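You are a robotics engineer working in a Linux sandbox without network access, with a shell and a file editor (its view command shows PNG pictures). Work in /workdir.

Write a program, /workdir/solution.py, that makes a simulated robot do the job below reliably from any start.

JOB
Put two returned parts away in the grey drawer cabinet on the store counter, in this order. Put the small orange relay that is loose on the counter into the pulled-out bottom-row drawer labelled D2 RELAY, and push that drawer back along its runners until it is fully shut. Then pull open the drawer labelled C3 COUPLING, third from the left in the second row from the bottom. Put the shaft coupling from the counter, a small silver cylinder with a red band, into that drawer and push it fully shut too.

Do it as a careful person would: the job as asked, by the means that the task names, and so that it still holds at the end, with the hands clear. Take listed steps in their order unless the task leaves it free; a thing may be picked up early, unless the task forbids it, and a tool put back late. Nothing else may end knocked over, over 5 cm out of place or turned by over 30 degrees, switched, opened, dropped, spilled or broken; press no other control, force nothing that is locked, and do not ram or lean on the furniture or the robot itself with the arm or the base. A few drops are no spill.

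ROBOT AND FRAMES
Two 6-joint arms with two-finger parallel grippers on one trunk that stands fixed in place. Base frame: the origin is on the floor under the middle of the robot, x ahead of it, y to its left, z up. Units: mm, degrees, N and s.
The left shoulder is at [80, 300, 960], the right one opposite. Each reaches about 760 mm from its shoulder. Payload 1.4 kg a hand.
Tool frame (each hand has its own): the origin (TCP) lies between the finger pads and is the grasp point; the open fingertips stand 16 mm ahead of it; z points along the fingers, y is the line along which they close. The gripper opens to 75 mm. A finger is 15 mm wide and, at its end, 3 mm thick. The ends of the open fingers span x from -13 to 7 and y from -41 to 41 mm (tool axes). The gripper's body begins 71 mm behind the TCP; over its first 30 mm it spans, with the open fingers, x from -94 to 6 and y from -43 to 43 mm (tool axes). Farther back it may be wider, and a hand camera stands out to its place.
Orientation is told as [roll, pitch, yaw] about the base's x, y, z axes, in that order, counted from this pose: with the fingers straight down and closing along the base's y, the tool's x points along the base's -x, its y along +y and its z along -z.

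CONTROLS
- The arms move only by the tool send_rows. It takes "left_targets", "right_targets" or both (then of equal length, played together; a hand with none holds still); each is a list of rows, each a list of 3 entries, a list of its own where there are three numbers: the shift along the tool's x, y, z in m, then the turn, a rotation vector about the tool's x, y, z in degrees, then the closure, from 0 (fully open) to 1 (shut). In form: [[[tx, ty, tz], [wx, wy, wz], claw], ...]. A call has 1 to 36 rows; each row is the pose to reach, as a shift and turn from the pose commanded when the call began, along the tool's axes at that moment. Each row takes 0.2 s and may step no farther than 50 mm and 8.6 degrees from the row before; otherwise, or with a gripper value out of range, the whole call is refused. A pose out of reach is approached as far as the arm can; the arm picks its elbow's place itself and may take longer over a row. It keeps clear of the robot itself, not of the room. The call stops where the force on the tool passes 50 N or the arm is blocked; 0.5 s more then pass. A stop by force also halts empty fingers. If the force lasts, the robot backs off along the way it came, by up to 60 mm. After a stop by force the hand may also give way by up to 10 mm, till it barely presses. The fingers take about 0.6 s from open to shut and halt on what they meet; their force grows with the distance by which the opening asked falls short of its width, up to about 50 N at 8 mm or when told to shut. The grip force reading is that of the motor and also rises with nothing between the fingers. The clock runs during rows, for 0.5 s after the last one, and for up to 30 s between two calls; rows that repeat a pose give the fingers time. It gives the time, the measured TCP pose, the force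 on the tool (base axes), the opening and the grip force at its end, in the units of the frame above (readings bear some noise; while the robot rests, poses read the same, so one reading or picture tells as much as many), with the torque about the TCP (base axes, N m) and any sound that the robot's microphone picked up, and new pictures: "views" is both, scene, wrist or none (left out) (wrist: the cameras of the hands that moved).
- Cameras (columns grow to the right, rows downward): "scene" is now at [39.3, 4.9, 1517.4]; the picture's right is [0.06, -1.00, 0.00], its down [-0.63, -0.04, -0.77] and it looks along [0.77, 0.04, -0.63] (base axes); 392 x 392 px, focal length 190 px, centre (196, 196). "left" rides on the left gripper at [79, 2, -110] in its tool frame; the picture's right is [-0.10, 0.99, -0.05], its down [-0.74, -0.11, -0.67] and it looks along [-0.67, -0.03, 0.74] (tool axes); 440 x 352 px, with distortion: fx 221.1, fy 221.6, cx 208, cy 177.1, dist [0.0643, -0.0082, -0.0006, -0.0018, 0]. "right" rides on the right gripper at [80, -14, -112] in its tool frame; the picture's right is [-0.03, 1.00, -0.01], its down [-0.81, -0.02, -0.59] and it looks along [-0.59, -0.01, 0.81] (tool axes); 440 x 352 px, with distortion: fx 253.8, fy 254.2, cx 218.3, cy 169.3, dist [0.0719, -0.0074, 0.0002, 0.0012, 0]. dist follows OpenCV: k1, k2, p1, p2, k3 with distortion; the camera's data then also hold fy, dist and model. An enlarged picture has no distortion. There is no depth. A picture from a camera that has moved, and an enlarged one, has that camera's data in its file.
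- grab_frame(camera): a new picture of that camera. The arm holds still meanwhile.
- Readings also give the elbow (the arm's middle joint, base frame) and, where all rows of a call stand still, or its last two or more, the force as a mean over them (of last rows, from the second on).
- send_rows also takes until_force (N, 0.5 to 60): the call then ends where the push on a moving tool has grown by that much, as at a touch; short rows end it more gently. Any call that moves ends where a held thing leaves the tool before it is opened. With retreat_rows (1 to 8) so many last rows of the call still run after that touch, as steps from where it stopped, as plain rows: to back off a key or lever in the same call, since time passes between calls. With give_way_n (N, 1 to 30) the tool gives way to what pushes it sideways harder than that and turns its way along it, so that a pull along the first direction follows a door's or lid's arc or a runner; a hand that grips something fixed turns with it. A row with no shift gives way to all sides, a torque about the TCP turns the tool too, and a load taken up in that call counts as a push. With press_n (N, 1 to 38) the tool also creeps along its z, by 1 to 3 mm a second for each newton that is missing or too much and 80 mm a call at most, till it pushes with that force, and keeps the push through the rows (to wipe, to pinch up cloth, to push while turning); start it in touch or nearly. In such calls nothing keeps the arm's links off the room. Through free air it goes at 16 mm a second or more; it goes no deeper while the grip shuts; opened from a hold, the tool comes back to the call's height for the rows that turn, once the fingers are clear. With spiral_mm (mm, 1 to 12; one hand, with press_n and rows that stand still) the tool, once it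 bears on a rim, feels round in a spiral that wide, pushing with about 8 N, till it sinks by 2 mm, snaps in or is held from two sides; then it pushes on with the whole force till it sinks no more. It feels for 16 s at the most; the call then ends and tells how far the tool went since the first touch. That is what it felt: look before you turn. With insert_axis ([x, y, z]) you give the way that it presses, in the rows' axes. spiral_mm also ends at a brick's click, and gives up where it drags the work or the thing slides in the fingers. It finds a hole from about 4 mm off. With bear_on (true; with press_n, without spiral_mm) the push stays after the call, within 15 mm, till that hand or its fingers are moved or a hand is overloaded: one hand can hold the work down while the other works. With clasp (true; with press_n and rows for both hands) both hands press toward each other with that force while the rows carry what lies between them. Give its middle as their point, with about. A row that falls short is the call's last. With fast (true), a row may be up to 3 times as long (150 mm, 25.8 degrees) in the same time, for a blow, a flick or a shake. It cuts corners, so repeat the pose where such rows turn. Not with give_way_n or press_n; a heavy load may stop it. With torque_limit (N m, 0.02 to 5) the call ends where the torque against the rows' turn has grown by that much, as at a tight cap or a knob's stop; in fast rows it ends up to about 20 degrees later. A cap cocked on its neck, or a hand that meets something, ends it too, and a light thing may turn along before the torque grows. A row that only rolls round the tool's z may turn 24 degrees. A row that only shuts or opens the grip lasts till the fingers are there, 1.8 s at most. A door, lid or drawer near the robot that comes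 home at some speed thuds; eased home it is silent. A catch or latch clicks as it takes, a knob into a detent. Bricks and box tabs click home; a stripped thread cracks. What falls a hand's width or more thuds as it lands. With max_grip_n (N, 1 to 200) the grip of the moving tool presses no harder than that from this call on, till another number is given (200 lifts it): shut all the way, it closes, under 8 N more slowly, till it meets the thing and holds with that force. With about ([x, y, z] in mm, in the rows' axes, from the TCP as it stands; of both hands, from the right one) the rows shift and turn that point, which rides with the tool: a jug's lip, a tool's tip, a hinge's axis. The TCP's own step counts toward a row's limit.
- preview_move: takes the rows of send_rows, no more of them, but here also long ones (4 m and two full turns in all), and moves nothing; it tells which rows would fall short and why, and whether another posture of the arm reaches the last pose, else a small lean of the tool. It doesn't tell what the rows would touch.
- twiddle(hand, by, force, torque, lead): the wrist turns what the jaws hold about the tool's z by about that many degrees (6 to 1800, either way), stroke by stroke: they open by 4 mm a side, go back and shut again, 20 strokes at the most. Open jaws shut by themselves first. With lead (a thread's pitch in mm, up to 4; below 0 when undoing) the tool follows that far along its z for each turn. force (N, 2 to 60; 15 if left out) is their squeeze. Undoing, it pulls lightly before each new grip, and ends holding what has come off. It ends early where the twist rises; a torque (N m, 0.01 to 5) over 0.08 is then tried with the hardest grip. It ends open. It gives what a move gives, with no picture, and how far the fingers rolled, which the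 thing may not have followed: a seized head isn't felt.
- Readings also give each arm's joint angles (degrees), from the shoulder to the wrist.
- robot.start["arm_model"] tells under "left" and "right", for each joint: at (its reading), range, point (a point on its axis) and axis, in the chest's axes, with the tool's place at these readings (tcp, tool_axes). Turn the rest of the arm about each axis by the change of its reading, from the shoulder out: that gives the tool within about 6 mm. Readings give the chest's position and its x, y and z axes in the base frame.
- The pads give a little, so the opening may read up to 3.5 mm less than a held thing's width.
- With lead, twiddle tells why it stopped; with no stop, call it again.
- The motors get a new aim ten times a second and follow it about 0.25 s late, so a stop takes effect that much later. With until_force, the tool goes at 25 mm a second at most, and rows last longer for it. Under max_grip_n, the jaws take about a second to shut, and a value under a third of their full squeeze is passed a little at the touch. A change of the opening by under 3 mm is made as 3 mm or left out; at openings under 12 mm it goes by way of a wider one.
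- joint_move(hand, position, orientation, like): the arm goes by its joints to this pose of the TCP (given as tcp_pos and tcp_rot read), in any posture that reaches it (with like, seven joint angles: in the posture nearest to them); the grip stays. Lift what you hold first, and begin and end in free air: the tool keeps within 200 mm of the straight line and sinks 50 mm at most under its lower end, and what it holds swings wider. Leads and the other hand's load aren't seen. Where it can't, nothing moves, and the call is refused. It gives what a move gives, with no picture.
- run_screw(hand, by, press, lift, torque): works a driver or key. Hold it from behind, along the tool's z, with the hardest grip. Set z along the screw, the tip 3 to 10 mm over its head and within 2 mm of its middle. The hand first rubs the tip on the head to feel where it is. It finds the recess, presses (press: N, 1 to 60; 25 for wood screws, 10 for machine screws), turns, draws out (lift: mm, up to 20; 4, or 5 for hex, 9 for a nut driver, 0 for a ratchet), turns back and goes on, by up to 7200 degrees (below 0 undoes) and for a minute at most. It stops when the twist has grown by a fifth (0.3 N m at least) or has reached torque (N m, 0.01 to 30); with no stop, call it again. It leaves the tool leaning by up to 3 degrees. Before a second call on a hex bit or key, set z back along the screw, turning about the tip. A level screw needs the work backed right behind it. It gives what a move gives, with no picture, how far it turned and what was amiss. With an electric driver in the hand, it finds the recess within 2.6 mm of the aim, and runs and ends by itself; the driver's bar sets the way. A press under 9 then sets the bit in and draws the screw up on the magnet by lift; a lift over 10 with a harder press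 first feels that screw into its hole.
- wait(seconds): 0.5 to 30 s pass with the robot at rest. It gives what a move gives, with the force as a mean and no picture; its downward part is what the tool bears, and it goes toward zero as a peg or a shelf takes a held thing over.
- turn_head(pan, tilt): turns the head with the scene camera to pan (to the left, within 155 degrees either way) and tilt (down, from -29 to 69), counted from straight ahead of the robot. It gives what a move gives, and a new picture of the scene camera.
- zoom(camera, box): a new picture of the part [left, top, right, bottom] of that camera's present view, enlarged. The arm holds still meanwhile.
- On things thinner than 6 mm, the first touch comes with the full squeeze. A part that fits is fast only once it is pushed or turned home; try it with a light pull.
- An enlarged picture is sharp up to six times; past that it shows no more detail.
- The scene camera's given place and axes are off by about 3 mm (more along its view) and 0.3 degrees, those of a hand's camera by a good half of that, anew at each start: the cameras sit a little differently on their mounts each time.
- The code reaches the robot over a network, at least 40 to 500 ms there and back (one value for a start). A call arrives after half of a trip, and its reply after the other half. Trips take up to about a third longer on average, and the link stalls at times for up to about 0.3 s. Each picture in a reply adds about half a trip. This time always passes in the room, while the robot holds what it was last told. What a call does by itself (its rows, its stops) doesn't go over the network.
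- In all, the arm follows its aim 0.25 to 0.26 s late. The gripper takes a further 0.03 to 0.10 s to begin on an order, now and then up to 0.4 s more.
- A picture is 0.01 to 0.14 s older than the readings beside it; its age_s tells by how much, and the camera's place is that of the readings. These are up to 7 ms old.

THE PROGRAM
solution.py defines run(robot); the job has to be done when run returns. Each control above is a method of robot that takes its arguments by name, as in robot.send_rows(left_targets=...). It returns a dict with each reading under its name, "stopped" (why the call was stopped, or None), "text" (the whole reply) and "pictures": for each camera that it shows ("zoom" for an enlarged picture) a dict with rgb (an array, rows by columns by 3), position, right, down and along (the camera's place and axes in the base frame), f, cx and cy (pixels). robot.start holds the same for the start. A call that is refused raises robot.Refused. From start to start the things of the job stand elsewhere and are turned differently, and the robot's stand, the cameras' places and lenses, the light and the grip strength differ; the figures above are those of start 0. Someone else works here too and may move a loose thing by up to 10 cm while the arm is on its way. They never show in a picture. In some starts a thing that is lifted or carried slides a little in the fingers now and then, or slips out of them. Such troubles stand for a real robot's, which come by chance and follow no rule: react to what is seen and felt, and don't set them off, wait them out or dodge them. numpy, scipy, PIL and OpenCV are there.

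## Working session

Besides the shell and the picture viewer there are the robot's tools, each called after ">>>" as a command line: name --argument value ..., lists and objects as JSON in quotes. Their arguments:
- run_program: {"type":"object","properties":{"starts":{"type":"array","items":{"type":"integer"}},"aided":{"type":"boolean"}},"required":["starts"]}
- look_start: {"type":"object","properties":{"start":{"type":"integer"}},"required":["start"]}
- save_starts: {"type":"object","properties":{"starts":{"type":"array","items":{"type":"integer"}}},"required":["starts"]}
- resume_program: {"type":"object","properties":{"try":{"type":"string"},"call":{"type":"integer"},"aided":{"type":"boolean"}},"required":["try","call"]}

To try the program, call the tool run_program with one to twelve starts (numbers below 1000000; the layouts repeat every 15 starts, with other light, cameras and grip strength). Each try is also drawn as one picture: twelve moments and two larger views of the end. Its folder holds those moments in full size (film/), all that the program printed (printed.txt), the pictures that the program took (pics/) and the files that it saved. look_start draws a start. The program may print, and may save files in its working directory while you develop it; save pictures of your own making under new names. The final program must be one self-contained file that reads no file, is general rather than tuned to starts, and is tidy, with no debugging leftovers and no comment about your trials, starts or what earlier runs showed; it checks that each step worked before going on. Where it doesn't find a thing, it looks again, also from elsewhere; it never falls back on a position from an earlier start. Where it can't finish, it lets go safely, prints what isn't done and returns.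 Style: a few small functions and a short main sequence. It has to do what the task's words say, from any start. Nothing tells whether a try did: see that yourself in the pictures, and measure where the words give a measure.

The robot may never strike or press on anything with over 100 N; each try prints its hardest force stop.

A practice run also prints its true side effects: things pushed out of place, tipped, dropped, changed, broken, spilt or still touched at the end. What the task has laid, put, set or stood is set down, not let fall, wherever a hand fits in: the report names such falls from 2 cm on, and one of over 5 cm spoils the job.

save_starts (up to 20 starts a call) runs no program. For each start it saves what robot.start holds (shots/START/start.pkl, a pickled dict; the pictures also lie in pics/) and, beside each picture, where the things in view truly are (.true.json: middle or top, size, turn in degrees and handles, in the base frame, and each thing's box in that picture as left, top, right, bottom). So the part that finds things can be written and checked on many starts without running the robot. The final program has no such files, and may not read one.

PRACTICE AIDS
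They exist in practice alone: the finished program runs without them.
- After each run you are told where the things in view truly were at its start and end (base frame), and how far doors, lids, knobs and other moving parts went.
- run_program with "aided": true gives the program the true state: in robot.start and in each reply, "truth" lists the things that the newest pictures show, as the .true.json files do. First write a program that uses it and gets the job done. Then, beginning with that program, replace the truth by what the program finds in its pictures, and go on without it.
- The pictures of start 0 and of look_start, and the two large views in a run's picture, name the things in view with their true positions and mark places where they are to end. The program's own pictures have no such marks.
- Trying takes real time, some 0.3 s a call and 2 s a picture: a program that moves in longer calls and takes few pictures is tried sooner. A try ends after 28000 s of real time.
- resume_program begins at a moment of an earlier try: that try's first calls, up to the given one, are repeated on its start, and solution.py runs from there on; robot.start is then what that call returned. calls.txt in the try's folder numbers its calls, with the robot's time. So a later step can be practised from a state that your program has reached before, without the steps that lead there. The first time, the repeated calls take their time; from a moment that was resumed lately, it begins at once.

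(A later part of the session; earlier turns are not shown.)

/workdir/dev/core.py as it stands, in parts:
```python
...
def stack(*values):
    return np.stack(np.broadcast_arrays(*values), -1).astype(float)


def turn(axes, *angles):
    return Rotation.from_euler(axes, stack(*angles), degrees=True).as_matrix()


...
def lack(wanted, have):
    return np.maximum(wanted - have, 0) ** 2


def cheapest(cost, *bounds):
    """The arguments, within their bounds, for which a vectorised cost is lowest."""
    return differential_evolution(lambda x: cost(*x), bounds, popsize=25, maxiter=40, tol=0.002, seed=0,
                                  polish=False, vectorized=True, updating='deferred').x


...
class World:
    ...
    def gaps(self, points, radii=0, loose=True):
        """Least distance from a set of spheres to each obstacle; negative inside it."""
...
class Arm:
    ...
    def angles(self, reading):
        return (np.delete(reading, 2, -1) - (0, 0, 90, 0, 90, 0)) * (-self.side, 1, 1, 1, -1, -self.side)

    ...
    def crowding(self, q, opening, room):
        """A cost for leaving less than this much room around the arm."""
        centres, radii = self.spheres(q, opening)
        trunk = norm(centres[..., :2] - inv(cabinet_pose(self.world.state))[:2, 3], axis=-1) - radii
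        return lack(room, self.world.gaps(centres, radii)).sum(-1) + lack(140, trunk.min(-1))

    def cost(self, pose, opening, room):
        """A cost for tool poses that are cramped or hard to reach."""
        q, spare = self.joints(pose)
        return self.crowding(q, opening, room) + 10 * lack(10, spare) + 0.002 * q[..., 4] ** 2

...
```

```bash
        shifts, turns = between(tool[:-1], tool[1:])
        way = np.r_[0, np.maximum(norm(shifts, axis=1), 6 * norm(turns, axis=1)).cumsum()]
        phase = np.linspace(0, np.pi, int(way[-1] * np.pi / 2 / (0.2 * speed)) + 2)[1:]
        aims = stack(*(np.interp(way[-1] * (1 - np.cos(phase)) / 2, way, joint) for joint in path.T))
        for first in range(0, len(aims), 36):
            self.send(aims[first:first + 36], **options)

    def travel(self, goal):
        """Go to these joint angles, round whatever is in the way."""
        def path(*detour):
            way = np.linspace(0, 1, 17)[:, None]
            return self.q + way * (goal - self.q) + np.sin(np.pi * way) * stack(*detour, 0, 0)[..., None, :]

        def cost(*detour):
            q = path(*detour)[:, 1:-1].reshape(-1, 6)
            limits = lack(3, np.minimum(q - self.low, self.high - q)).sum(1) + lack(-60, q[:, 2])
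            crowding = self.crowding(q, self.width, 60 if self.held else 45) + 30 * limits
            return crowding.reshape(-1, 15).sum(1) + norm(detour, axis=0) ** 2 + 100

        route = path(*cheapest(cost, *4 * [(-45, 45)]))
        note('travel', self.hand, goal, route[8] - (route[0] + route[-1]) / 2, self.world.gaps(*self.spheres(route, self.width)).min(1)[::2])  # dev
        self.follow(route, 150 if self.held else 210)
        if abs(self.aim - self.q).max() > 2.5:
            note('RESYNC', self.aim - self.q)  # dev
            self.aim = self.q

    def move(self, goal, within=4, speed=70, **options):
        """Go straight to a tool pose, then correct until the tool is within so many mm of it."""
        shift, spin = between(self.pose, goal)
        way = np.linspace(0, 1, 12)[:, None]
        path = self.joints(self.pose @ frame(Rotation.from_rotvec(way * spin, degrees=True).as_matrix(), way * shift))[0]
        self.follow(path, speed, **options)
        first = self.pose[:3, 3] - goal[:3, 3]  # dev
        for _ in range(6):
            if norm(between(self.pose, goal)[0]) < within:
                break
            self.send(np.array([self.aim + (path[-1] - self.q).clip(-0.5, 0.5)]).clip(self.low, self.high))
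        note('move', goal[:3, 3], first, _, self.pose[:3, 3] - goal[:3, 3], pose=self.pose, state=self.world.state)  # dev
        return norm(between(self.pose, goal)[0])

    @contextmanager
    def reaching(self, *poses):
        """Go through these poses to the last, and come back the same way whatever happens there."""
        way_back = []
        try:
            for pose in poses:
                way_back.append(self.pose)
                if self.move(pose, within=2 if pose is poses[-1] else 3, speed=50) > 15:
                    raise Setback('the hand is held up on its way')
            yield
        finally:
            for pose in reversed(way_back):
                self.move(pose, within=10, speed=50)

    def grip(self, opening):
        self.claw = float(np.clip(1 - opening / 75, 0, 1))
        self.send(np.array(2 * [self.aim]), max_grip_n=35)

    def look(self, lost=False):
        """Take a picture from the hand and correct the arm by it; when lost, search widely first."""
        world, q, errors = self.world, self.q, ARM[self.hand]
        picture = world.robot.grab_frame(camera=self.hand)['pictures'][self.hand]
        view = View(world, picture, lambda read, x: self.chain(q, x[..., errors])[-1] @ inv(self.chain(q)[-1]) @ read)
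        world.cov[errors, errors] += np.diag(DRIFT ** 2)
        if not lost:
            return view, world.refine(view, 12)
        wrist = np.array(list(product(np.arange(-12, 12, 0.5), np.arange(-10, 10, 0.8), (-5, 0, 5))))
        states = np.tile(world.state, (len(wrist), 1))
        states[:, errors][:, 3:6] += wrist
        cells = np.array(CELLS, float)
        for drawer, out in world.out.items():
            cells[drawer.row, drawer.column, 0] -= out / world.depth
        score = view.tube(*view.bows(cells.reshape(-1, 3), states)).clip(0, 0.6).sum(1)
        return view, world.refine(view, 45, states[score.argmax()])

    def park(self):
        """Stand the arm clear of the work and of the head's view of it."""
        sights = stack(*np.transpose([(x, y, z) for y in range(-330, 200, 65) for x, z in
                                      ((-400, 0), (-280, 0), (-160, 30), (0, 56), (0, 220), (0, 400))]))
        eye = (inv(cabinet_pose(self.world.state)) @ (*self.world.scene['position'], 1))[:3]
        sights = (sights - eye) / norm(sights - eye, axis=1, keepdims=True)

        def posture(outward, shoulder):
            return stack(self.side * outward, shoulder, -15 - shoulder, 55, 0, 0)

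        def cost(outward, shoulder):
            centres, radii = self.spheres(posture(outward, shoulder), 75)
            centres, radii = centres[:, radii > 0] - eye, radii[radii > 0]
            aside = np.sqrt((centres ** 2).sum(-1) - (centres @ sights.T).max(-1).clip(0) ** 2) - radii
            return (self.crowding(posture(outward, shoulder), 75, 100) + lack(30, aside).sum(1) / 4
                    + abs(outward - 30) + 3 * abs(shoulder + 30) + 10)

        goal = posture(*cheapest(cost, (-15, 125), (-40, 35)))
        if abs(goal - self.q).max() > 6:
            self.travel(goal)

    def rise(self):
        """Lift the hand straight up from where it starts, which may be below the counter's edge."""
        x, y, z = self.chain(self.q)[-1][:3, 3]
        goal = frame(turn('y', 65) @ AHEAD, (x - 10, y, max(z, 1070)))
        self.move(inv(cabinet_pose(self.world.state)) @ goal, within=30, speed=150)


# ---------------------------------------------------------------- plans

def lookout(arm, spot, dip):
    """Take the hand near that spot, turned to the middle of the cabinet."""
    def pose(x, y, z):
        return frame(turn('ZY', np.degrees(np.arctan2(-75 - y, 100 - x)), dip) @ AHEAD, stack(x, y, z))

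    place = cheapest(lambda *p: arm.cost(pose(*p), 75, 60) + norm(stack(*p) - spot, axis=-1) + 10,
                     *((c - 150, c + 150) for c in spot))
    arm.travel(arm.joints(pose(*place))[0])


def hover(pose):
    """The pose from which a part on the counter is approached."""
    return shifted(pose, (0, 0, 25) - 60 * pose[..., :3, 2])


def grip_height(part):
    return max(part.size[2] - 3, 19)


def plan_grasp(arm, part, dip):
    """A pose that takes the part by its top with the fingers near that dip, and the opening for it."""
    def pose(heading, slope):
        return frame(turn('ZY', heading, slope) @ AHEAD, (*part.centre[:2], grip_height(part)))

    def cost(heading, slope, opening):
        skew = 0 if part.name == 'coupling' and part.standing else (heading - part.yaw + 45) % 90 - 45
        return (arm.cost(pose(heading, slope), opening, 15) + arm.cost(hover(pose(heading, slope)), opening, 20)
                + 0.5 * skew ** 2 + 0.1 * (slope - dip) ** 2 + 10)

    for opening in (70, part.size[0] + 16):
        grasp = pose(*cheapest(lambda *p: cost(*p, opening), (-110, 110), (35, 90)))
        if arm.fits(grasp, opening) and arm.fits(hover(grasp), opening, 8):
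            return grasp, opening
    return None, None


def plan_release(arm, drawer, part, height, dip=None):
    """A pose that stands the part, held at that height and dip, on a free spot of the drawer's floor."""
    opening = part.size[0] + 8

    def foot(x, y):
        return arm.world.at(drawer, stack(x, y, FLOOR))

    def pose(x, y, heading, slope, fall):
        return frame(turn('ZY', heading, slope) @ AHEAD, foot(x, y) + stack(0, 0, height + fall))

    def cost(x, y, heading, slope, fall):
        release, tilt = pose(x, y, heading, slope, fall), lack(40, slope) if dip is None else (slope - dip) ** 2
        around = arm.world.gaps(foot(x, y)[:, None] + [(0, 0, 32), (0, 0, 90)], part.size[0] / 2 + 1)
        return (arm.cost(release, opening, 9) + arm.cost(shifted(release, (0, 0, 25)), opening, 9) / 2
                + arm.cost(shifted(release, (0, 0, 55)), opening, 9) / 2
                + 2 * lack(8, around).sum(-1) + 5 * fall + lack(fall, 12) + 0.3 * tilt + 10)

    zones = [cheapest(cost, depth, (-45, 45), (-90, 90), (15, 85), (0, 38)) for depth in ((45, 100), (100, 160))]
    best = zones[cost(*np.transpose(zones)).argmin()]
    note('release', best, cost(*np.transpose(zones)), arm.joints(pose(*best))[1], arm.world.gaps(*arm.spheres(arm.joints(pose(*best))[0], opening))[1:13])  # dev
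    return pose(*best)


def dip_of(pose):
    return np.degrees(np.arctan2(-pose[2, 2], -pose[2, 0]))


# ---------------------------------------------------------------- actions

def ready_arm(world, drawer):
    """The arm nearer to the drawer, corrected by pictures of the cabinet."""
    handle = world.at(drawer, HANDLE, 0)
    arm = min(world.arms, key=lambda a: norm(a.links(a.q)[0, :3, 3] - handle))
    world.clear_view()
    fixes = 0
    for spot in ((-290, 0, 230), (-220, 130 * arm.side, 200), (-330, 60 * arm.side, 290), (-250, 0, 260)):
        lookout(arm, np.add(spot, (0, handle[1], 0)), 30)
        fixes += arm.look(lost=not fixes)[1]
        if fixes == 2:
            return arm
    raise Setback(f'the {arm.hand} camera does not show the cabinet')


def search(arm, name):
    """Look for a part from the head, then more widely, then from the hand."""
    world = arm.world
    world.clear_view()
    for low, high, tiles in (((-440, -300, 0), (0, 100, 0), 2), ((-560, -520, 0), (20, 350, 0), 3)):
        view = world.picture(low, high, tiles)
        world.loose = {other: part for other in SIZES if (part := find_part(view, other))}
        if name in world.loose:
            return world.loose.pop(name)
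    for spot in product((-330, -220), (-230, 30), [190]):
        lookout(arm, spot, 75)
        if part := find_part(arm.look()[0], name):
            return part
    raise Setback(f'the {name} is not to be seen on the counter')


def pick(arm, part, grasp, opening):
    """Check from close by that the part is still there, take it and lift it."""
    arm.grip(opening)
    arm.travel(arm.joints(shifted(hover(grasp), (0, 0, 10)))[0])
    arm.move(hover(grasp))
    view = arm.look()[0]
    seen = find_part(view, part.name)
    if not seen or norm(seen.centre - part.centre) > 20:
        raise Setback(f'the {part.name} is no longer where it was seen')
    sight, off = seen.centre - view.pose()[:3, 3], seen.centre - part.centre
    grasp = shifted(grasp, off - sight * (off @ sight) / (sight @ sight))
    note('grasp', off, grasp[:3, 3], dip_of(grasp), arm.joints(grasp)[0])  # dev
    with arm.reaching(shifted(grasp, (0, 0, 20) - 15 * grasp[:3, 2]), grasp):
        arm.grip(0)
        note('gripped', arm.width, pose=arm.pose, state=arm.world.state)  # dev
        if not part.size[:2].min() - 7 < arm.width < part.size[:2].max() + 5:
            arm.grip(opening)
            raise Setback(f'the fingers did not close on the {part.name}')
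        arm.held = part, grip_height(part) + arm.pose[2, 3] - grasp[2, 3], dip_of(arm.pose)


def release(arm, *poses):
    """Carry the held part to the first pose, lower it through the others and let it go."""
    arm.travel(arm.joints(poses[0])[0])
    arm.look()
    arm.move(poses[0])
    with arm.reaching(*poses[1:]):
        note('letgo', arm.width, pose=arm.pose, state=arm.world.state)  # dev
        arm.held = None
        arm.grip(arm.width + 10)


def set_aside(arm):
    """Stand the held part on the counter, clear of where the drawers come out."""
    _, height, dip = arm.held

    def pose(x, y, heading):
        return frame(turn('ZY', heading, dip) @ AHEAD, stack(x, y, height - 1))

    def cost(x, y, heading):
        return arm.cost(pose(x, y, heading), 70, 30) + arm.cost(hover(pose(x, y, heading)), 70, 30) + abs(x + 150) / 2

    with supposing_open(arm.world, C3):
        spot = pose(*cheapest(cost, (-260, -100), (-340, 60), (-60, 60)))
    release(arm, shifted(spot, (0, 0, 60)), spot)


@contextmanager
def supposing_open(world, drawer):
    out, world.out[drawer] = world.out[drawer], max(world.out[drawer], 0.97 * TRAVEL * world.depth)
    try:
        yield
    finally:
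        world.out[drawer] = out


def slide(arm, drawer, target):
    """Pull the drawer by its handle, or push it by its front, toward that extension."""
    world = arm.world
    pulling, stroke = target > world.out[drawer], stack(world.out[drawer] - target, 0, 0)
    point, ahead, opening = (HANDLE, 0, 36) if pulling else (LABEL, 16, 0)

    def pose(dip, heading, roll):
        axes = turn('YZX', dip, heading, 90 * np.sign(roll)) @ AHEAD
        return frame(axes, world.at(drawer, point) - ahead * axes[..., 2])

    def cost(dip, heading, roll):
        stops = (-45, 0, 0), stroke / 2, np.minimum(stroke, world.out[drawer]), (0, 0, 0)
        return (sum(arm.cost(shifted(pose(dip, heading, roll), s), opening, 20) for s in stops)
                + 0.2 * (dip ** 2 + heading ** 2))

    touch = pose(*cheapest(cost, (-10, 45), (-40, 40), (-1, 1)))
    note('slide', drawer.name, target, touch[:3, 2], *arm.joints(touch), *arm.joints(shifted(touch, stroke)))  # dev
    arm.grip(opening)
    arm.travel(arm.joints(shifted(touch, (-70, 0, 0)))[0])
    for back in (45, 25):
        arm.look()
        arm.move(shifted(touch, (-back, 0, 0)))
    try:
        if pulling:
            arm.move(touch, within=2.5)
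            arm.grip(0)
            note('handle', arm.width)  # dev
            if not 2 < arm.width < 14:
                raise Setback(f'the fingers did not close on the handle of {drawer.name}')
        arm.move(shifted(touch, stroke), within=np.inf, speed=50, until_force=35)
        world.out[drawer] = max(world.out[drawer] + touch[0, 3] - arm.pose[0, 3], 0.1)
    finally:
        arm.grip(opening)
        arm.move(shifted(arm.pose, (-60, 0, 0)), within=20)


def pull_open(arm, drawer):
    full = TRAVEL * arm.world.depth
    if arm.world.measure(drawer) < 0.88 * full:
        slide(arm, drawer, full + 4)
        if arm.world.measure(drawer) < 0.88 * full:
            raise Setback(f'{drawer.name} did not come out far enough')


def push_shut(arm, drawer):
    for beyond in (6, 14, 24):
        if arm.world.measure(drawer) < 1.5:
            arm.world.out[drawer] = 0
            return
        slide(arm, drawer, -beyond)
    raise Setback(f'{drawer.name} does not go home')


def make_way(arm, drawer, name):
    """Move the part if the open drawer would keep the hand from it."""
    if not arm.held:
        part = search(arm, name)
        with supposing_open(arm.world, drawer):
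            dip = dip_of(plan_release(arm, drawer, part, grip_height(part)))
            grasp, opening = plan_grasp(arm, part, dip)
            if opening and arm.fits(hover(grasp), opening, 15) and abs(dip_of(grasp) - dip) < 20:
                return
        grasp, opening = plan_grasp(arm, part, 55)
        if not opening:
            raise Setback(f'the hand cannot get at the {name}')
        pick(arm, part, grasp, opening)
    set_aside(arm)


def put_in(arm, drawer, name):
    """Take the part from the counter and stand it in the open drawer."""
    if not arm.held:
        pull_open(arm, drawer)
        part = search(arm, name)
        grasp, opening = plan_grasp(arm, part, dip_of(plan_release(arm, drawer, part, grip_height(part))))
        if not opening:
            slide(arm, drawer, 20)
            make_way(arm, drawer, name)
            raise Setback(f'{drawer.name} was in the way of the {name}')
        pick(arm, part, grasp, opening)
    spot = plan_release(arm, drawer, *arm.held)
    back = min(arm.world.at(drawer, (85, 0, 0))[0] - spot[0, 3], 0)
    release(arm, shifted(spot, (back, 0, 120)), shifted(spot, (back / 5, 0, 55)), shifted(spot, (0, 0, 40)), spot)


def find_cabinet(world):
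    pan = world.robot.start['head pan, tilt'][0]
    if not any(world.survey(float(np.clip(pan + aside, -150, 150))) for aside in (0, -30, 30, -70, 70)):
        raise Setback('the grey cabinet is not in sight')
    world.depth = np.clip(world.measure(D2) / (0.98 * TRAVEL), 0.88, 1.14)


def persist(action, *arguments):
    """Do an action, beginning it again after each setback, a few times at most."""
    for tries_left in reversed(range(6)):
        try:
            return action(*arguments)
        except Setback as setback:
            if not tries_left:
                raise
            print(f'Trying again: {setback}.')
            note('SETBACK', str(setback))  # dev


def run(robot):
    world = World(robot)
    left_to_do = ['put the relay into D2', 'shut D2', 'put the coupling into C3', 'shut C3']
    try:
        for arm in world.arms:
            persist(arm.rise)
        persist(find_cabinet, world)
        for name, drawer in (('relay', D2), ('coupling', C3)):
            arm = persist(ready_arm, world, drawer)
            if drawer is C3:
                persist(make_way, arm, drawer, name)
            persist(put_in, arm, drawer, name)
            left_to_do.pop(0)
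            persist(push_shut, arm, drawer)
            left_to_do.pop(0)
    except (Setback, robot.Refused) as reason:
        print(f'Stopped, as {reason}. Not done: {", ".join(left_to_do)}.')
E
cat > dev/devlog.py <<'E'


import pickle, time, traceback
NOTES, CALLS, TRUTH = [], [], {}
def _fmt(v):
    if isinstance(v, (float, np.floating)): return f'{v:.2f}'
    if isinstance(v, np.ndarray): return '[' + ' '.join(f'{x:.1f}' if abs(x) > 1.3 or abs(x) < .7 else f'{x:.3f}' for x in v.ravel()) + ']'
    return str(v)
def note(*a, **k):
    if 'view' in k:
        v = k.pop('view'); k['rgb'] = v.rgb; k['px'] = v.bows(CELLS.reshape(-1, 3), k['state'])[0]
    if 'state' in k: k['state'] = k['state'].copy()
    NOTES.append((len(CALLS), ' '.join(map(_fmt, a)), k, dict(TRUTH)))
    if ECHO: print(NOTES[-1][0], NOTES[-1][1])
ECHO = False
class Recorder:
    def __init__(self, robot): self._r, self.start, self.Refused = robot, robot.start, robot.Refused
    def __getattr__(self, name):
        def call(**k):
            r = getattr(self._r, name)(**k)
            CALLS.append((name, k, r))
            if r.get('truth'): TRUTH['now'] = r['truth']
            return r
        return call
_run = run
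def run(robot):
    t = time.process_time()
    try:
        _run(Recorder(robot))
    except Exception:
        print(traceback.format_exc()[-900:])
    note('cpu', time.process_time() - t)
    open('notes.txt', 'w').write('\n'.join(f'{n[0]} {n[1]}' for n in NOTES) + '\n')
    pickle.dump(dict(start=robot.start, calls=CALLS, notes=NOTES), open('log.pkl', 'wb'))
E
cat > dev/build.sh <<'E'
cd /workdir
if [ "$1" = final ]; then grep -v '# dev$' dev/core.py > solution.py; else cat dev/core.py dev/devlog.py > solution.py; fi
cat dev/core.py dev/devlog.py > dev/sol.py
E
sh dev/build.sh
cat > tmp/p1.py <<'E'
import sys,time; sys.path[:0]=['dev','tmp']
import sol; from sol import *
from vis0 import true_cab
from truth import load
sol.ECHO=True
class R: pass
def mk(s):
    d,t=load(s); r=R(); r.start=d; w=World(r); c=true_cab(s)
    w.state[:6]=c[0],c[1],t['z0'],c[3],c[5],c[6]; w.depth=c[4]; w.out={D2:c[7],C3:0}
    P={}
    for n,k in (('relay','relay'),('coupling','coup')):
        P[n]=Part(n,(inv(cabinet_pose(w.state))@(*t[k]['centre'],1))[:3],t[k]['yaw']-c[3],np.array(t[k]['size']),True)
    return w,P
if __name__=='__main__':
  for s in range(15):
    w,P=mk(s)
    for n,dr in (('relay',D2),('coupling',C3)):
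        if dr is C3: w.out={D2:0,C3:150*w.depth}
        w.loose={'coupling':P['coupling']} if dr is D2 else {}
        arm=min(w.arms,key=lambda a:norm(a.links(a.q)[0,:3,3]-w.at(dr,HANDLE,0)))
        assert abs(arm.joints(arm.pose)[0]-arm.q).max()<.5
        t=time.time(); print(s,n,arm.hand,end=' ')
        rel=plan_release(arm,dr,P[n],grip_height(P[n])); t1=time.time()
        g,o=plan_grasp(arm,P[n],dip_of(rel))
        print('      ',P[n].centre.round(),o and (round(dip_of(g)),round(np.degrees(np.arctan2(-g[0,1],g[1,1]))),o),round(t1-t,1),round(time.time()-t1,1))
E
python3 tmp/p1.py
```

```text
Traceback (most recent call last):
  File "/workdir/tmp/p1.py", line 20, in <module>
    arm=min(w.arms,key=lambda a:norm(a.links(a.q)[0,:3,3]-w.at(dr,HANDLE,0)))
  File "/workdir/tmp/p1.py", line 20, in <lambda>
    arm=min(w.arms,key=lambda a:norm(a.links(a.q)[0,:3,3]-w.at(dr,HANDLE,0)))
                                     ~~~~~~~~~~~~~~~~~~~~^~~~~~~~~~~~~~~~~~
ValueError: operands could not be broadcast together with shapes (1,4) (3,) 
```

```bash
cd /workdir && python3 - <<'E'
s=open('dev/core.py').read()
s=s.replace("""    return Rotation.from_euler(axes, stack(*angles), degrees=True).as_matrix()
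""","""    angles = stack(*angles)
    turns = Rotation.from_euler(axes, angles.reshape(-1, len(axes)), degrees=True)
    return turns.as_matrix().reshape(*angles.shape[:-1], 3, 3)
""")
open('dev/core.py','w').write(s)
E
sh dev/build.sh; python3 tmp/p1.py
```

```text
0 relay right 0 release [62.7 -20.5 -0.0 36.5 0.1] [104.5 451.7] 35.84 [102.7 69.5 73.5 120.9 179.5 9.2 1.3 50.1 9.4 24.0 21.3 9.0]
       [-281.  -16.   20.] (37, 42, 70) 1.2 0.1
0 coupling right 0 release [63.9 -19.4 0.1 33.9 0.5] [131.9 568.1] 43.96 [101.2 119.9 68.0 77.2 126.7 7.5 0.817 48.4 9.7 22.8 19.2 7.6]
       [-196. -147.   19.] (37, 15, 70) 1.2 0.1
1 relay right 0 release [57.1 5.5 -0.3 43.6 2.0] [118.9 380.2] 40.02 [86.4 65.6 56.3 94.1 148.7 7.3 1.097 18.9 28.2 20.7 11.5 11.7]
       [-142. -113.   19.] (43, 11, 70) 1.3 0.1
1 coupling right 0 release [57.1 -12.3 -0.0 43.9 0.4] [112.8 480.3] 73.85 [86.1 114.9 65.4 56.0 89.6 6.4 1.181 31.8 11.7 19.0 11.8 11.3]
       [-215. -146.   18.] (44, 21, 70) 1.2 0.1
2 relay right 0 release [56.3 -9.0 -0.1 49.0 0.1] [113.9 326.6] 45.20 [73.4 61.5 44.3 74.7 133.0 6.9 0.991 30.5 16.1 17.1 11.0 10.7]
       [-202.  -22.   18.] (50, -10, 70) 1.2 0.1
2 coupling right 0 release [57.6 12.7 0.0 44.7 0.3] [116.0 451.1] 82.04 [80.8 111.1 62.0 51.6 84.8 5.6 1.254 11.4 31.8 16.8 9.8 10.6]
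       [-189. -130.   18.] (45, 24, 70) 1.2 0.1
3 relay right 0 release [59.9 -17.0 0.1 33.6 2.7] [171.9 724.0] 18.46 [97.0 65.8 74.8 122.8 170.1 6.0 -0.2 35.8 8.3 22.1 14.6 9.9]
       [-277.  -50.   18.] (38, 39, 70) 1.2 0.1
3 coupling right 0 release [58.5 1.7 0.0 29.6 6.8] [185.8 833.8] 34.43 [98.7 117.5 67.5 83.0 129.2 5.7 0.783 20.3 23.2 25.0 11.1 11.1]
       [-247. -142.   16.] (39, 4, 70) 1.2 0.1
4 relay right 0 release [59.3 -21.2 0.0 29.2 6.8] [182.9 597.1] 30.39 [96.1 65.3 82.4 139.8 199.5 7.2 0.796 54.5 12.1 31.1 23.3 10.0]
       [-346.  -73.   19.] (39, 79, 70) 1.3 0.1
4 coupling right 0 release [60.8 -22.1 -0.0 25.5 5.7] [228.7 655.5] 39.35 [94.8 124.9 64.1 87.0 143.9 6.1 0.2 53.8 9.4 31.7 22.3 8.6]
       [-329. -133.   20.] (36, 16, 70) 1.2 0.1
5 relay right 0 release [60.3 1.4 0.0 39.1 0.2] [108.8 266.3] 72.66 [109.9 76.1 74.9 118.1 170.3 12.2 1.051 28.7 31.4 24.7 13.1 13.1]
       [-320.  -67.   20.] (40, 53, 70) 1.2 0.1
5 coupling right 0 release [60.3 -20.1 -0.0 39.4 0.2] [105.8 421.3] 76.59 [109.7 125.2 76.4 74.7 114.1 11.5 1.079 48.4 8.4 23.5 21.3 13.1]
       [-350. -136.   20.] (39, 27, 70) 1.1 0.1
6 relay right 0 release [65.4 -22.6 -0.0 64.2 12.6] [96.9 402.2] 44.22 [58.5 65.3 32.3 34.7 136.1 32.6 4.2 49.7 8.6 34.2 18.9 8.9]
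       [-258.  -20.   21.] (65, 61, 70) 1.2 0.1
6 coupling right 0 release [63.7 -7.3 0.0 45.0 2.0] [120.9 632.3] 53.17 [97.7 130.6 72.8 64.4 102.1 13.7 0.815 26.6 13.4 22.5 9.2 9.2]
       [-186. -183.   19.] (45, -6, 70) 1.2 0.1
7 relay left 0 release [62.7 15.4 0.0 42.9 0.0] [106.6 547.3] 37.68 [79.1 55.6 48.7 88.7 163.6 9.2 1.193 10.3 37.6 21.8 7.1 12.0]
       [-353.  -55.   19.] (44, -81, 70) 1.3 0.1
7 coupling right 0 release [62.3 -10.9 8.1 24.0 13.9] [293.1 941.6] 39.97 [92.7 129.6 61.4 83.7 143.3 7.8 -0.0 42.5 8.0 37.3 13.1 6.8]
       [-319. -164.   18.] (37, 38, 70) 1.2 0.1
8 relay right 0 release [56.2 -6.2 -0.0 46.8 0.1] [114.6 359.9] 64.39 [81.8 65.4 51.8 86.7 147.8 6.3 1.104 28.3 18.3 18.3 11.7 11.8]
       [-190.  -80.   18.] (52, 36, 70) 1.3 0.1
8 coupling right 0 release [57.0 -5.5 -0.0 44.1 0.6] [110.5 381.5] 96.56 [85.8 116.9 65.5 55.7 90.1 6.7 1.217 27.4 18.6 20.2 11.4 11.4]
       [-264. -159.   19.] (44, 24, 70) 1.2 0.1
9 relay right 0 release [59.7 -14.4 0.0 63.4 0.1] [104.0 289.8] 50.40 [37.7 45.4 8.5 12.2 71.5 17.7 0.1 37.6 13.2 16.8 11.0 7.2]
       [-320. -104.   18.] (64, -14, 70) 1.2 0.1
9 coupling right 0 release [57.6 -7.1 0.1 43.8 0.0] [106.0 430.8] 140.57 [83.2 107.0 63.3 53.9 84.9 7.3 1.226 28.3 16.7 16.7 10.4 10.3]
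       [-259. -124.   17.] (44, 26, 70) 1.1 0.1
10 relay left 0 release [59.2 -4.9 0.1 55.2 0.3] [120.5 322.0] 134.98 [55.1 50.7 26.8 50.0 121.7 11.6 0.6 30.3 21.5 16.6 8.3 8.2]
       [-176.  -16.   18.] (38, 35, 70) 1.3 0.1
10 coupling left 0 release [56.4 4.2 0.0 46.9 1.6] [135.4 388.0] 48.50 [80.3 113.5 64.0 50.6 95.4 5.2 1.100 22.8 30.3 15.8 11.4 11.4]
       [-136. -110.   16.] (36, -2, 70) 1.2 0.1
11 relay left 0 release [63.1 12.1 0.1 40.8 0.1] [103.9 563.5] 41.43 [88.2 60.9 56.9 99.8 169.6 9.6 1.247 12.4 33.8 23.2 7.5 9.4]
       [-270.  -40.   20.] (42, 7, 70) 1.3 0.1
11 coupling left 0 release [57.3 31.8 -27.2 17.9 16.4] [512.8 2459.9] 39.49 [92.8 130.7 61.6 83.6 141.7 3.6 0.0 -0.2 63.9 40.2 7.3 33.6]
       [-185. -157.   18.] (38, -37, 70) 1.2 0.1
12 relay right 0 release [56.3 18.6 -0.0 40.4 1.4] [113.5 296.9] 70.80 [88.3 60.0 56.9 97.9 138.8 8.4 1.157 11.7 44.9 20.6 14.4 20.9]
       [-250.  -38.   17.] (42, -3, 70) 1.1 0.1
12 coupling right 0 release [65.5 -26.1 0.0 65.4 10.5] [81.2 308.7] 39.55 [42.3 115.1 56.1 14.1 10.5 29.6 5.2 55.0 8.7 26.1 21.8 7.2]
       [-120. -128.   17.] None 1.1 0.2
13 relay right 0 release [62.8 12.0 0.2 39.4 0.2] [108.4 420.4] 29.96 [85.0 54.5 53.0 94.7 138.6 10.9 1.105 11.2 31.0 19.6 8.3 10.7]
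       [-288.  -30.   18.] (40, 19, 70) 1.2 0.1
13 coupling right 0 release [63.0 15.6 0.0 39.1 0.0] [103.9 423.0] 82.09 [97.5 108.9 66.3 65.2 104.8 8.1 1.283 8.0 33.6 16.4 8.1 11.4]
       [-243. -152.   17.] (39, 26, 70) 1.1 0.1
14 relay right 0 release [59.7 -11.7 0.1 54.1 0.7] [119.6 381.9] 57.06 [53.7 48.9 24.5 46.8 115.6 12.6 0.7 31.0 11.2 18.1 9.3 7.8]
       [-259.  -94.   18.] (55, 55, 70) 1.2 0.1
14 coupling right 0 release [61.1 -11.7 -0.0 50.9 0.1] [118.1 526.5] 97.46 [68.4 109.2 57.6 39.3 62.5 9.6 0.880 27.7 8.9 13.9 7.3 6.7]
       [-308. -131.   16.] (50, 32, 70) 1.1 0.1
```

```bash
cd /workdir && python3 - <<'E'
s=open('dev/core.py').read()
s=s.replace("""def cheapest(""","""def cramped(gaps, room):
    \"\"\"A cost for gaps below the wanted room, which rises steeply near a touch.\"\"\"
    return (lack(room, gaps) + 300 * lack(4, gaps)).sum(-1)


def cheapest(""")
s=s.replace("lack(room, self.world.gaps(centres, radii)).sum(-1)","cramped(self.world.gaps(centres, radii), room)")
s=s.replace("2 * lack(8, around).sum(-1)","2 * cramped(around, 8)").replace("[(0, 0, 32), (0, 0, 90)]","[(0, 0, 30), (0, 0, 90)]")
s=s.replace("10 * lack(10, spare)","10 * cramped(spare[..., None], 8)")
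open('dev/core.py','w').write(s)
E
sh dev/build.sh; python3 tmp/p1.py
```

```text
0 relay right 0 release [123.1 -0.0 46.8 17.4 18.9] [2342.8 1036.9] 32.45 [29.5 3.8 6.7 73.8 154.8 30.4 4.2 41.0 3.7 6.5 6.9 16.3]
       [-281.  -16.   20.] (36, 42, 70) 1.2 0.1
0 coupling right 0 release [65.2 -34.9 0.0 23.1 33.0] [2305.2 9514.5] 70.39 [99.6 146.9 71.1 85.3 127.5 31.2 1.8 68.5 5.2 57.6 40.9 20.7]
       [-196. -147.   19.] (37, 15, 70) 1.2 0.1
1 relay right 0 release [73.5 -3.1 0.1 43.6 35.6] [807.6 2341.1] 24.77 [71.2 55.8 43.6 75.5 113.8 43.0 4.0 37.1 31.7 54.3 16.9 16.9]
       [-142. -113.   19.] (43, 11, 70) 1.3 0.1
1 coupling right 0 release [60.3 -10.9 -0.0 26.9 32.7] [2070.4 13159.3] 123.20 [92.9 140.1 67.3 77.1 112.8 29.2 1.9 36.0 19.6 54.4 21.7 21.3]
       [-215. -146.   18.] (38, 22, 70) 1.2 0.1
2 relay right 0 release [73.5 -0.4 2.0 48.9 31.4] [639.7 1545.3] 23.22 [56.4 51.3 30.8 56.7 99.1 39.6 3.8 34.0 32.5 48.4 12.5 11.9]
       [-202.  -22.   18.] (50, -10, 70) 1.3 0.1
2 coupling right 0 release [66.0 -5.7 1.6 51.2 37.0] [866.3 11726.0] 38.37 [59.8 136.9 59.8 35.4 52.9 38.1 3.8 37.9 27.5 52.8 20.6 19.8]
       [-189. -130.   18.] (51, 14, 70) 1.3 0.1
3 relay right 0 release [59.7 -3.9 0.2 23.5 33.8] [2319.0 19737.9] 41.65 [96.9 70.7 82.7 117.7 186.2 29.2 1.8 30.5 24.7 55.3 23.2 23.1]
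       [-277.  -50.   18.] (38, 39, 70) 1.4 0.1
3 coupling right 0 release [67.6 -4.5 -0.0 23.1 32.7] [2067.8 32296.1] 41.11 [89.8 134.8 63.0 76.8 114.6 28.8 1.9 26.5 20.5 52.3 16.4 16.4]
       [-247. -142.   16.] (39, 4, 70) 1.2 0.1
4 relay right 0 release [59.8 -25.7 0.0 25.9 35.5] [2240.6 13820.2] 34.54 [95.5 70.3 80.8 122.6 191.4 31.8 1.9 63.6 16.1 60.4 35.8 24.6]
       [-346.  -73.   19.] (38, 79, 70) 1.3 0.1
4 coupling right 0 release [68.8 -3.0 0.0 17.2 36.9] [2266.9 15592.4] 45.48 [87.3 149.7 63.8 80.0 129.0 33.1 2.0 36.8 31.1 64.9 24.7 24.7]
       [-329. -133.   20.] (36, 16, 70) 1.1 0.1
5 relay right 0 release [66.8 -27.8 0.1 47.6 29.2] [480.2 1844.5] 37.37 [86.6 72.3 54.4 79.5 119.5 42.3 4.2 69.6 13.9 52.4 34.9 20.8]
       [-320.  -67.   20.] (48, 53, 70) 1.1 0.1
5 coupling right 0 release [69.3 -3.4 0.2 38.7 36.3] [887.1 6736.0] 44.60 [101.1 148.7 71.9 66.3 97.0 46.2 3.8 45.9 39.4 59.8 23.5 23.5]
       [-350. -136.   20.] (39, 27, 70) 1.1 0.1
6 relay right 0 release [65.3 -22.6 0.2 64.7 12.6] [94.4 1013.3] 42.46 [57.0 65.1 31.8 33.5 135.7 32.5 4.4 49.9 8.6 34.2 18.8 8.8]
       [-258.  -20.   21.] (65, 61, 70) 1.1 0.1
6 coupling right 0 release [127.7 -0.3 42.6 15.2 33.3] [3273.0 2932.6] 47.01 [27.9 124.7 12.7 8.4 84.1 41.1 6.4 34.5 3.5 9.3 17.2 24.9]
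       [-186. -183.   19.] (37, -11, 70) 1.1 0.1
7 relay left 0 release [67.2 7.4 -0.0 24.1 36.3] [2286.6 8281.6] 88.70 [82.7 58.2 70.6 120.2 192.5 33.7 1.9 25.4 37.0 61.7 21.4 21.7]
       [-353.  -55.   19.] (37, -81, 70) 1.3 0.1
7 coupling right 0 release [65.9 -24.3 32.2 21.8 31.2] [3961.5 38032.4] 46.67 [83.0 140.6 55.7 64.2 118.2 21.4 1.3 57.8 4.3 55.1 30.3 13.4]
       [-319. -164.   18.] (37, 37, 70) 1.2 0.1
8 relay right 0 release [68.3 -22.9 -0.1 54.9 29.3] [530.1 1425.3] 26.70 [55.5 59.2 28.0 44.0 97.6 36.9 4.0 51.6 12.8 46.6 21.8 14.0]
       [-190.  -80.   18.] (55, 36, 70) 1.2 0.1
8 coupling right 0 release [76.3 -0.7 -0.947 50.8 25.3] [551.9 3080.6] 39.65 [54.2 127.4 50.2 26.9 45.9 39.4 3.6 30.7 30.2 44.1 6.6 7.0]
       [-264. -159.   19.] (51, 24, 70) 1.2 0.1
9 relay right 0 release [64.5 -7.2 -0.0 62.7 15.0] [120.4 5625.2] 41.64 [34.5 47.8 8.1 10.8 57.6 28.8 4.2 37.9 25.7 31.7 8.7 8.1]
       [-320. -104.   18.] (64, -14, 70) 1.2 0.1
9 coupling right 0 release [63.2 2.1 0.3 65.1 15.6] [127.3 14289.1] 50.93 [36.7 115.4 55.2 11.0 7.8 27.3 4.1 27.4 30.8 30.2 9.4 9.2]
       [-259. -124.   17.] (65, 26, 70) 1.2 0.1
10 relay left 0 release [71.6 -2.3 0.0 58.6 20.6] [257.9 1531.9] 126.61 [37.6 45.1 7.7 22.4 91.5 34.2 4.0 36.2 32.3 36.6 4.4 4.4]
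       [-176.  -16.   18.] (40, 34, 70) 1.2 0.1
10 coupling left 0 release [126.0 -0.0 0.1 34.9 36.2] [2628.8 2236.0] 36.40 [31.1 121.1 13.5 6.8 58.4 3.8 20.7 33.7 33.5 52.3 21.2 21.2]
       [-136. -110.   16.] (36, -2, 70) 1.2 0.1
11 relay left 0 release [66.9 -3.3 -0.0 24.9 34.2] [2249.3 12761.4] 78.92 [88.5 62.9 75.1 122.0 193.2 33.3 1.8 32.6 27.6 60.3 20.7 20.7]
       [-270.  -40.   20.] (36, 7, 70) 1.2 0.1
11 coupling left 0 release [58.3 30.1 -31.5 15.8 37.5] [7155.6 331858.8] 34.98 [90.9 148.9 64.5 77.8 125.3 23.5 0.4 4.8 63.0 61.8 21.1 40.7]
       [-185. -157.   18.] (38, -37, 70) 1.2 0.1
12 relay right 0 release [69.0 -29.9 -0.2 59.3 12.1] [130.2 1800.6] 24.66 [40.7 45.8 9.9 21.2 71.6 32.2 4.5 59.2 6.2 29.0 27.3 5.9]
       [-250.  -38.   17.] (60, -3, 70) 1.1 0.1
12 coupling right 0 release [65.5 -25.2 -0.0 66.0 10.2] [79.0 896.8] 36.98 [40.2 114.8 55.7 13.2 8.5 29.6 5.6 54.2 9.6 25.8 20.9 6.7]
       [-120. -128.   17.] None 1.1 0.3
13 relay right 0 release [68.8 -34.4 8.5 46.7 32.6] [665.9 9424.5] 26.20 [59.1 51.0 32.3 62.8 88.8 40.0 3.9 67.1 5.0 50.9 34.0 19.6]
       [-288.  -30.   18.] (47, 19, 70) 1.1 0.1
13 coupling right 0 release [69.7 -2.3 0.5 47.3 29.6] [502.4 2518.6] 36.93 [74.6 128.4 61.9 46.4 70.3 38.6 3.9 34.7 30.7 44.8 14.3 14.0]
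       [-243. -152.   17.] (47, 26, 70) 1.1 0.1
14 relay right 0 release [65.1 -27.9 0.2 61.2 24.1] [308.9 7978.9] 28.27 [36.3 49.4 7.2 14.2 79.9 32.4 4.2 54.7 7.4 41.0 24.1 11.6]
       [-259.  -94.   18.] (62, 55, 70) 1.1 0.1
14 coupling right 0 release [71.5 -1.8 0.7 59.3 23.4] [346.8 11271.5] 41.20 [43.2 122.7 51.8 13.4 21.0 34.2 4.1 29.4 25.9 36.3 4.4 4.3]
       [-308. -131.   16.] (58, 32, 70) 1.1 0.1
```

```bash
cd /workdir && sed -i 's/(15, 85), (0, 38))/(5, 85), (0, 60))/; s/300 \* lack(4, gaps)/1000 * lack(4, gaps)/' dev/core.py && sh dev/build.sh
```

```text
(no output)
```

>>> run_program --starts '[9]' --aided true

```text
start 9: the program ran to its end; ended at 128 s after 86 calls; force stops 0; side effects: none; picture: runs/009_start9/film.png
truly, at the start (base frame, mm): timer relay middle [290.0, -159.0, 820.0], turned 72.0 degrees; electrics cabinet drawer d-two middle [579.0, -75.0, 842.0], slid to 129.5 (shut 0.0, open 138.0); electrics cabinet drawer c-three middle [699.0, -225.0, 941.0], slid to 0.0 (shut 0.0, open 138.0); shaft coupling middle [349.0, -184.0, 819.0], turned -13.0 degrees; pre-inked stamp middle [365.0, 399.0, 836.0], turned -94.0 degrees; issue card middle [385.0, 208.0, 803.0], turned -90.0 degrees; electrics cabinet drawer d-four middle [689.0, -366.0, 842.0], slid to 0.0 (shut 0.0, open 138.0); electrics cabinet drawer c-four middle [689.0, -366.0, 941.0], slid to 0.0 (shut 0.0, open 138.0); electrics cabinet drawer d-three middle [699.0, -225.0, 842.0], slid to 0.0 (shut 0.0, open 138.0); fittings cabinet drawer d-four middle [728.0, 255.0, 844.0], slid to 0.0 (shut 0.0, open 142.0); electrics cabinet drawer b-four middle [689.0, -366.0, 1040.0], slid to 0.0 (shut 0.0, open 138.0); fittings cabinet drawer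 c-four middle [728.0, 255.0, 948.0], slid to 0.0 (shut 0.0, open 142.0); electrics cabinet drawer b-three middle [699.0, -225.0, 1040.0], slid to 0.0 (shut 0.0, open 138.0); fittings cabinet drawer d-three middle [738.0, 397.0, 844.0], slid to 0.0 (shut 0.0, open 142.0); fittings cabinet drawer c-three middle [738.0, 397.0, 948.0], slid to 0.0 (shut 0.0, open 142.0); fittings cabinet drawer b-four middle [728.0, 255.0, 1052.0], slid to 0.0 (shut 0.0, open 142.0)
truly, at the end (base frame, mm): timer relay middle [290.0, -159.0, 820.0], turned 72.0 degrees; electrics cabinet drawer d-two middle [579.0, -75.0, 842.0], slid to 129.5 (shut 0.0, open 138.0); electrics cabinet drawer c-three middle [699.0, -225.0, 941.0], slid to 0.0 (shut 0.0, open 138.0); shaft coupling middle [349.0, -184.0, 819.0], turned -13.0 degrees; pre-inked stamp middle [365.0, 399.0, 836.0], turned -94.0 degrees; issue card middle [385.0, 208.0, 803.0], turned -90.0 degrees; electrics cabinet drawer b-three middle [699.0, -225.0, 1040.0], slid to 0.0 (shut 0.0, open 138.0); electrics cabinet drawer c-two middle [709.0, -84.0, 941.0], slid to 0.0 (shut 0.0, open 138.0); electrics cabinet drawer b-two middle [709.0, -84.0, 1040.0], slid to 0.0 (shut 0.0, open 138.0)
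truly, parts that move: electrics cabinet drawer d-two slides from 0 (shut) to 138 (open) mm: 129.5 at the start, 129.5 to 129.5 on the way, 129.5 at the end; electrics cabinet drawer c-three slides from 0 (shut) to 138 (open) mm: 0 at the start, 0 to 0 on the way, 0 at the end; electrics cabinet drawer d-four slides from 0 (shut) to 138 (open) mm: 0 at the start, 0 to 0 on the way, 0 at the end; electrics cabinet drawer c-four slides from 0 (shut) to 138 (open) mm: 0 at the start, 0 to 0 on the way, 0 at the end; electrics cabinet drawer d-three slides from 0 (shut) to 138 (open) mm: 0 at the start, 0 to 0 on the way, 0 at the end; fittings cabinet drawer d-four slides from 0 (shut) to 142 (open) mm: 0 at the start, 0 to 0 on the way, 0 at the end; electrics cabinet drawer b-four slides from 0 (shut) to 138 (open) mm: 0 at the start, 0 to 0 on the way, 0 at the end; fittings cabinet drawer c-four slides from 0 (shut) to 142 (open) mm: 0 at the start, 0 to 0 on the way, 0 at the end
Trying again: the relay is no longer where it was seen.
Trying again: the relay is no longer where it was seen.
Trying again: the relay is no longer where it was seen.
Trying again: the relay is no longer where it was seen.
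Trying again: the relay is no longer where it was seen.
Stopped, as the relay is no longer where it was seen. Not done: put the relay into D2, shut D2, put the coupling into C3, shut C3.
```

```bash
cd /workdir && cut -c1-170 $(ls -d runs/* | tail -1)/notes.txt | head -70
```

```text
1 move [387.1 300.8 1070.0] [-0.0 -7.1 -0.952] 0 [-0.0 -7.1 -0.952]
2 move [384.2 -300.8 1070.0] [-0.3 -0.2 -0.975] 0 [-0.3 -0.2 -0.975]
2 travel left [30.0 -3.8 -11.2 55.0 0.0 0.0] [0.0 0.1 0.0 0.0 0.0 0.0] [78.3 78.3 78.3 78.3 78.3 78.3 78.3 78.2 78.2]
3 travel right [-125.0 9.7 -24.7 55.0 0.0 0.0] [-0.0 0.0 0.0 -0.1 0.0 0.0] [74.6 59.9 48.6 78.1 78.0 77.9 77.8 77.6 77.4]
14 grid 37 13.73
14 travel left [30.0 -30.0 15.0 55.0 0.0 0.0] [0.0 -0.0 0.0 0.1 0.0 0.0] [183.9 183.5 183.0 182.3 181.4 180.3 179.0 177.6 176.0]
15 travel right [-30.0 -30.0 15.0 55.0 0.0 0.0] [0.1 0.1 -0.0 0.0 0.0 0.0] [183.1 183.8 184.0 183.8 183.1 182.0 180.4 178.4 176.0]
21 refine 166 166 0.14 1.54 [-19.0 6.7 14.1] [633.6 -81.1 780.9 -4.0 0.976 0.932]
22 out D2 134.88 0.47
22 travel right [58.4 2.9 16.7 43.9 -56.0 59.0] [0.1 -0.0 0.0 0.0 0.0 0.0] [189.1 191.1 192.9 194.4 185.5 186.6 176.2 180.8 192.5]
24 refine 91 107 0.48 7.98 [-11.9 16.2 -69.6] [627.3 -78.2 815.1 -3.9 0.944 0.899]
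24 travel right [19.6 -22.5 36.3 14.0 -12.8 -0.5] [-0.0 0.1 -0.1 -0.1 0.0 0.0] [118.9 127.0 134.8 141.9 143.9 139.7 137.6 137.1 140.2]
26 refine 87 125 0.74 10.90 [17.0 -11.3 -26.7] [624.5 -74.7 833.2 -3.7 0.926 0.881]
26 travel right [-30.0 -30.0 15.0 55.0 0.0 0.0] [-0.0 0.1 0.1 -0.0 0.0 0.0] [118.3 133.2 141.0 140.7 140.3 139.9 139.5 139.1 138.6]
28 out D2 129.09 0.53
32 part 8.56 relay [-315.6 -101.0 16.7] 75.95 [24.2 18.4 33.4] True
32 part 14.68 coupling [-303.8 -108.4 18.6] 10506695.64 [31.0 31.6 37.1] True
32 release [68.3 -12.3 2.1 58.9 18.1] [186.1 7750.9] 31.89 [35.5 45.1 11.1 19.4 52.4 31.1 4.2 43.1 21.7 32.4 10.1 5.4]
33 travel right [41.0 -12.6 23.6 62.5 -22.4 53.0] [-0.0 0.1 -0.1 -0.0 0.0 0.0] [138.4 139.4 140.4 141.3 142.1 142.7 127.7 113.8 100.9]
35 move [-345.3 -93.5 106.9] [-1.151 0.1 -0.1] 0 [-1.151 0.1 -0.1]
36 refine 20 32 0.94 6.68 [-5.0 -2.4 5.0] [627.9 -72.6 823.9 -3.8 0.937 0.893]
36 part 95.58 relay [-320.8 -131.9 16.1] -17.18 [25.6 17.7 32.1] True
36 SETBACK the relay is no longer where it was seen
36 travel right [-30.0 -30.0 15.0 55.0 0.0 0.0] [-0.1 -0.1 0.1 0.0 0.0 0.0] [95.4 111.0 125.5 141.0 151.9 151.2 150.4 149.5 148.6]
38 out D2 130.25 0.52
42 part 6.85 relay [-319.3 -102.2 16.9] 76.29 [24.8 18.8 33.8] True
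42 part 15.28 coupling [-307.3 -109.9 18.6] 11371172.84 [31.0 32.0 37.1] True
42 release [66.8 -28.9 2.4 62.3 16.7] [181.9 9150.1] 27.30 [32.2 46.0 8.0 6.7 51.7 29.6 4.2 57.7 6.9 31.3 24.4 5.9]
43 travel right [37.8 -11.6 22.9 61.4 -17.6 50.1] [0.1 0.0 -0.0 0.0 0.0 -0.0] [148.4 149.5 150.4 151.2 152.0 145.9 130.7 116.4 102.9]
45 move [-346.0 -95.7 109.2] [-0.2 -0.4 -0.1] 0 [-0.2 -0.4 -0.1]
46 refine 14 19 0.69 2.21 [1.3 1.268 0.1] [628.1 -72.2 823.8 -3.8 0.938 0.893]
46 part 93.87 relay [-317.4 -131.2 16.0] 161.94 [25.4 17.9 32.1] True
46 SETBACK the relay is no longer where it was seen
46 travel right [-30.0 -30.0 15.0 55.0 0.0 0.0] [-0.0 0.1 -0.1 -0.0 0.0 0.0] [93.9 108.7 124.3 140.9 152.1 151.4 150.6 149.7 148.6]
48 out D2 130.69 0.53
52 part 7.30 relay [-319.3 -102.4 16.8] 76.15 [24.8 18.8 33.7] True
52 part 15.97 coupling [-307.3 -110.0 18.6] 1459409.10 [31.0 32.1 37.1] True
52 release [69.4 -4.4 2.2 58.4 18.9] [195.3 8842.7] 28.65 [37.1 46.0 12.6 19.0 57.1 32.1 4.1 37.0 28.4 33.6 6.4 5.8]
53 travel right [40.5 -13.3 25.7 60.0 -21.3 52.5] [-0.0 -0.0 -0.0 -0.0 0.0 0.0] [148.5 149.4 150.3 151.0 151.8 145.7 129.9 115.0 101.1]
55 move [-349.3 -95.1 107.1] [-0.3 -0.3 -0.3] 0 [-0.3 -0.3 -0.3]
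56 refine 19 32 1.10 2.03 [-1.088 -0.5 -1.027] [628.5 -72.7 823.0 -3.8 0.938 0.894]
56 part 87.65 relay [-323.6 -129.3 15.9] 162.59 [25.6 19.8 31.8] True
56 SETBACK the relay is no longer where it was seen
56 travel right [-30.0 -30.0 15.0 55.0 0.0 0.0] [-0.0 -0.1 -0.0 0.1 0.0 0.0] [89.1 104.8 120.6 137.3 152.7 152.0 151.3 150.4 149.5]
58 out D2 130.43 0.52
62 part 6.72 relay [-319.4 -102.4 16.9] 76.19 [24.9 18.9 33.9] True
62 part 16.28 coupling [-307.3 -110.2 18.6] -5815019.03 [31.0 32.0 37.1] True
62 release [66.5 -30.4 1.7 61.8 17.3] [167.2 9380.3] 29.35 [34.0 47.1 9.6 8.2 52.4 29.8 4.4 58.8 5.6 31.9 26.0 7.3]
63 travel right [38.0 -12.1 23.4 61.1 -17.7 50.2] [0.1 0.0 -0.0 0.0 0.0 0.0] [149.5 150.4 151.3 152.1 152.8 145.9 130.6 116.3 102.7]
65 move [-346.6 -95.8 108.9] [0.1 -0.0 0.765] 0 [0.1 -0.0 0.765]
66 refine 17 21 0.73 1.78 [0.961 2.1 0.3] [628.8 -72.7 822.7 -3.8 0.938 0.895]
66 part 94.76 relay [-318.1 -130.3 16.0] -18.32 [25.4 17.6 32.1] True
66 SETBACK the relay is no longer where it was seen
66 travel right [-30.0 -30.0 15.0 55.0 0.0 0.0] [-0.0 0.1 -0.1 -0.0 0.0 0.0] [94.3 109.1 124.6 141.1 153.3 152.6 151.8 150.9 149.9]
68 out D2 130.26 0.51
72 part 7.28 relay [-319.5 -102.7 16.9] 75.81 [24.5 18.8 33.9] True
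72 part 15.31 coupling [-307.4 -110.2 18.6] -7914077.29 [31.0 32.0 37.1] True
72 release [67.2 -27.3 -0.709 60.6 17.9] [171.4 7158.0] 30.09 [35.9 47.4 11.8 11.0 53.7 31.2 4.3 55.5 9.0 32.6 23.8 6.6]
73 travel right [38.6 -12.6 24.4 61.1 -18.8 51.2] [0.1 0.0 -0.0 0.0 0.0 0.0] [149.9 150.8 151.7 152.5 153.1 145.8 130.4 115.9 102.2]
75 move [-347.7 -95.6 108.4] [-0.5 0.2 0.6] 0 [-0.5 0.2 0.6]
76 refine 15 26 1.21 1.05 [-0.951 0.4 -0.6] [629.2 -73.0 822.2 -3.8 0.938 0.895]
76 part 94.79 relay [-320.3 -130.9 16.0] 162.00 [25.5 17.7 32.1] True
76 SETBACK the relay is no longer where it was seen
76 travel right [-30.0 -30.0 15.0 55.0 0.0 0.0] [0.1 -0.0 -0.0 0.1 0.0 0.0] [92.1 107.2 122.8 139.3 153.7 153.0 152.2 151.3 150.4]
78 out D2 130.30 0.51
82 part 6.84 relay [-319.7 -102.7 17.0] 76.08 [24.7 18.9 34.0] True
82 part 15.68 coupling [-307.7 -110.2 18.6] -2320649.51 [31.0 32.3 37.1] True
82 release [67.6 -28.8 0.2 61.1 18.4] [179.5 8182.0] 28.37 [35.1 47.4 11.0 8.6 51.5 31.7 5.4 57.4 7.5 33.2 24.9 6.9]
83 travel right [38.0 -12.6 24.0 61.1 -17.9 50.2] [0.1 0.0 -0.0 0.0 0.0 0.0] [150.3 151.2 152.1 152.9 153.6 145.9 130.6 116.2 102.6]
85 move [-347.4 -95.8 108.8] [-0.825 -0.4 0.744] 0 [-0.825 -0.4 0.744]
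```

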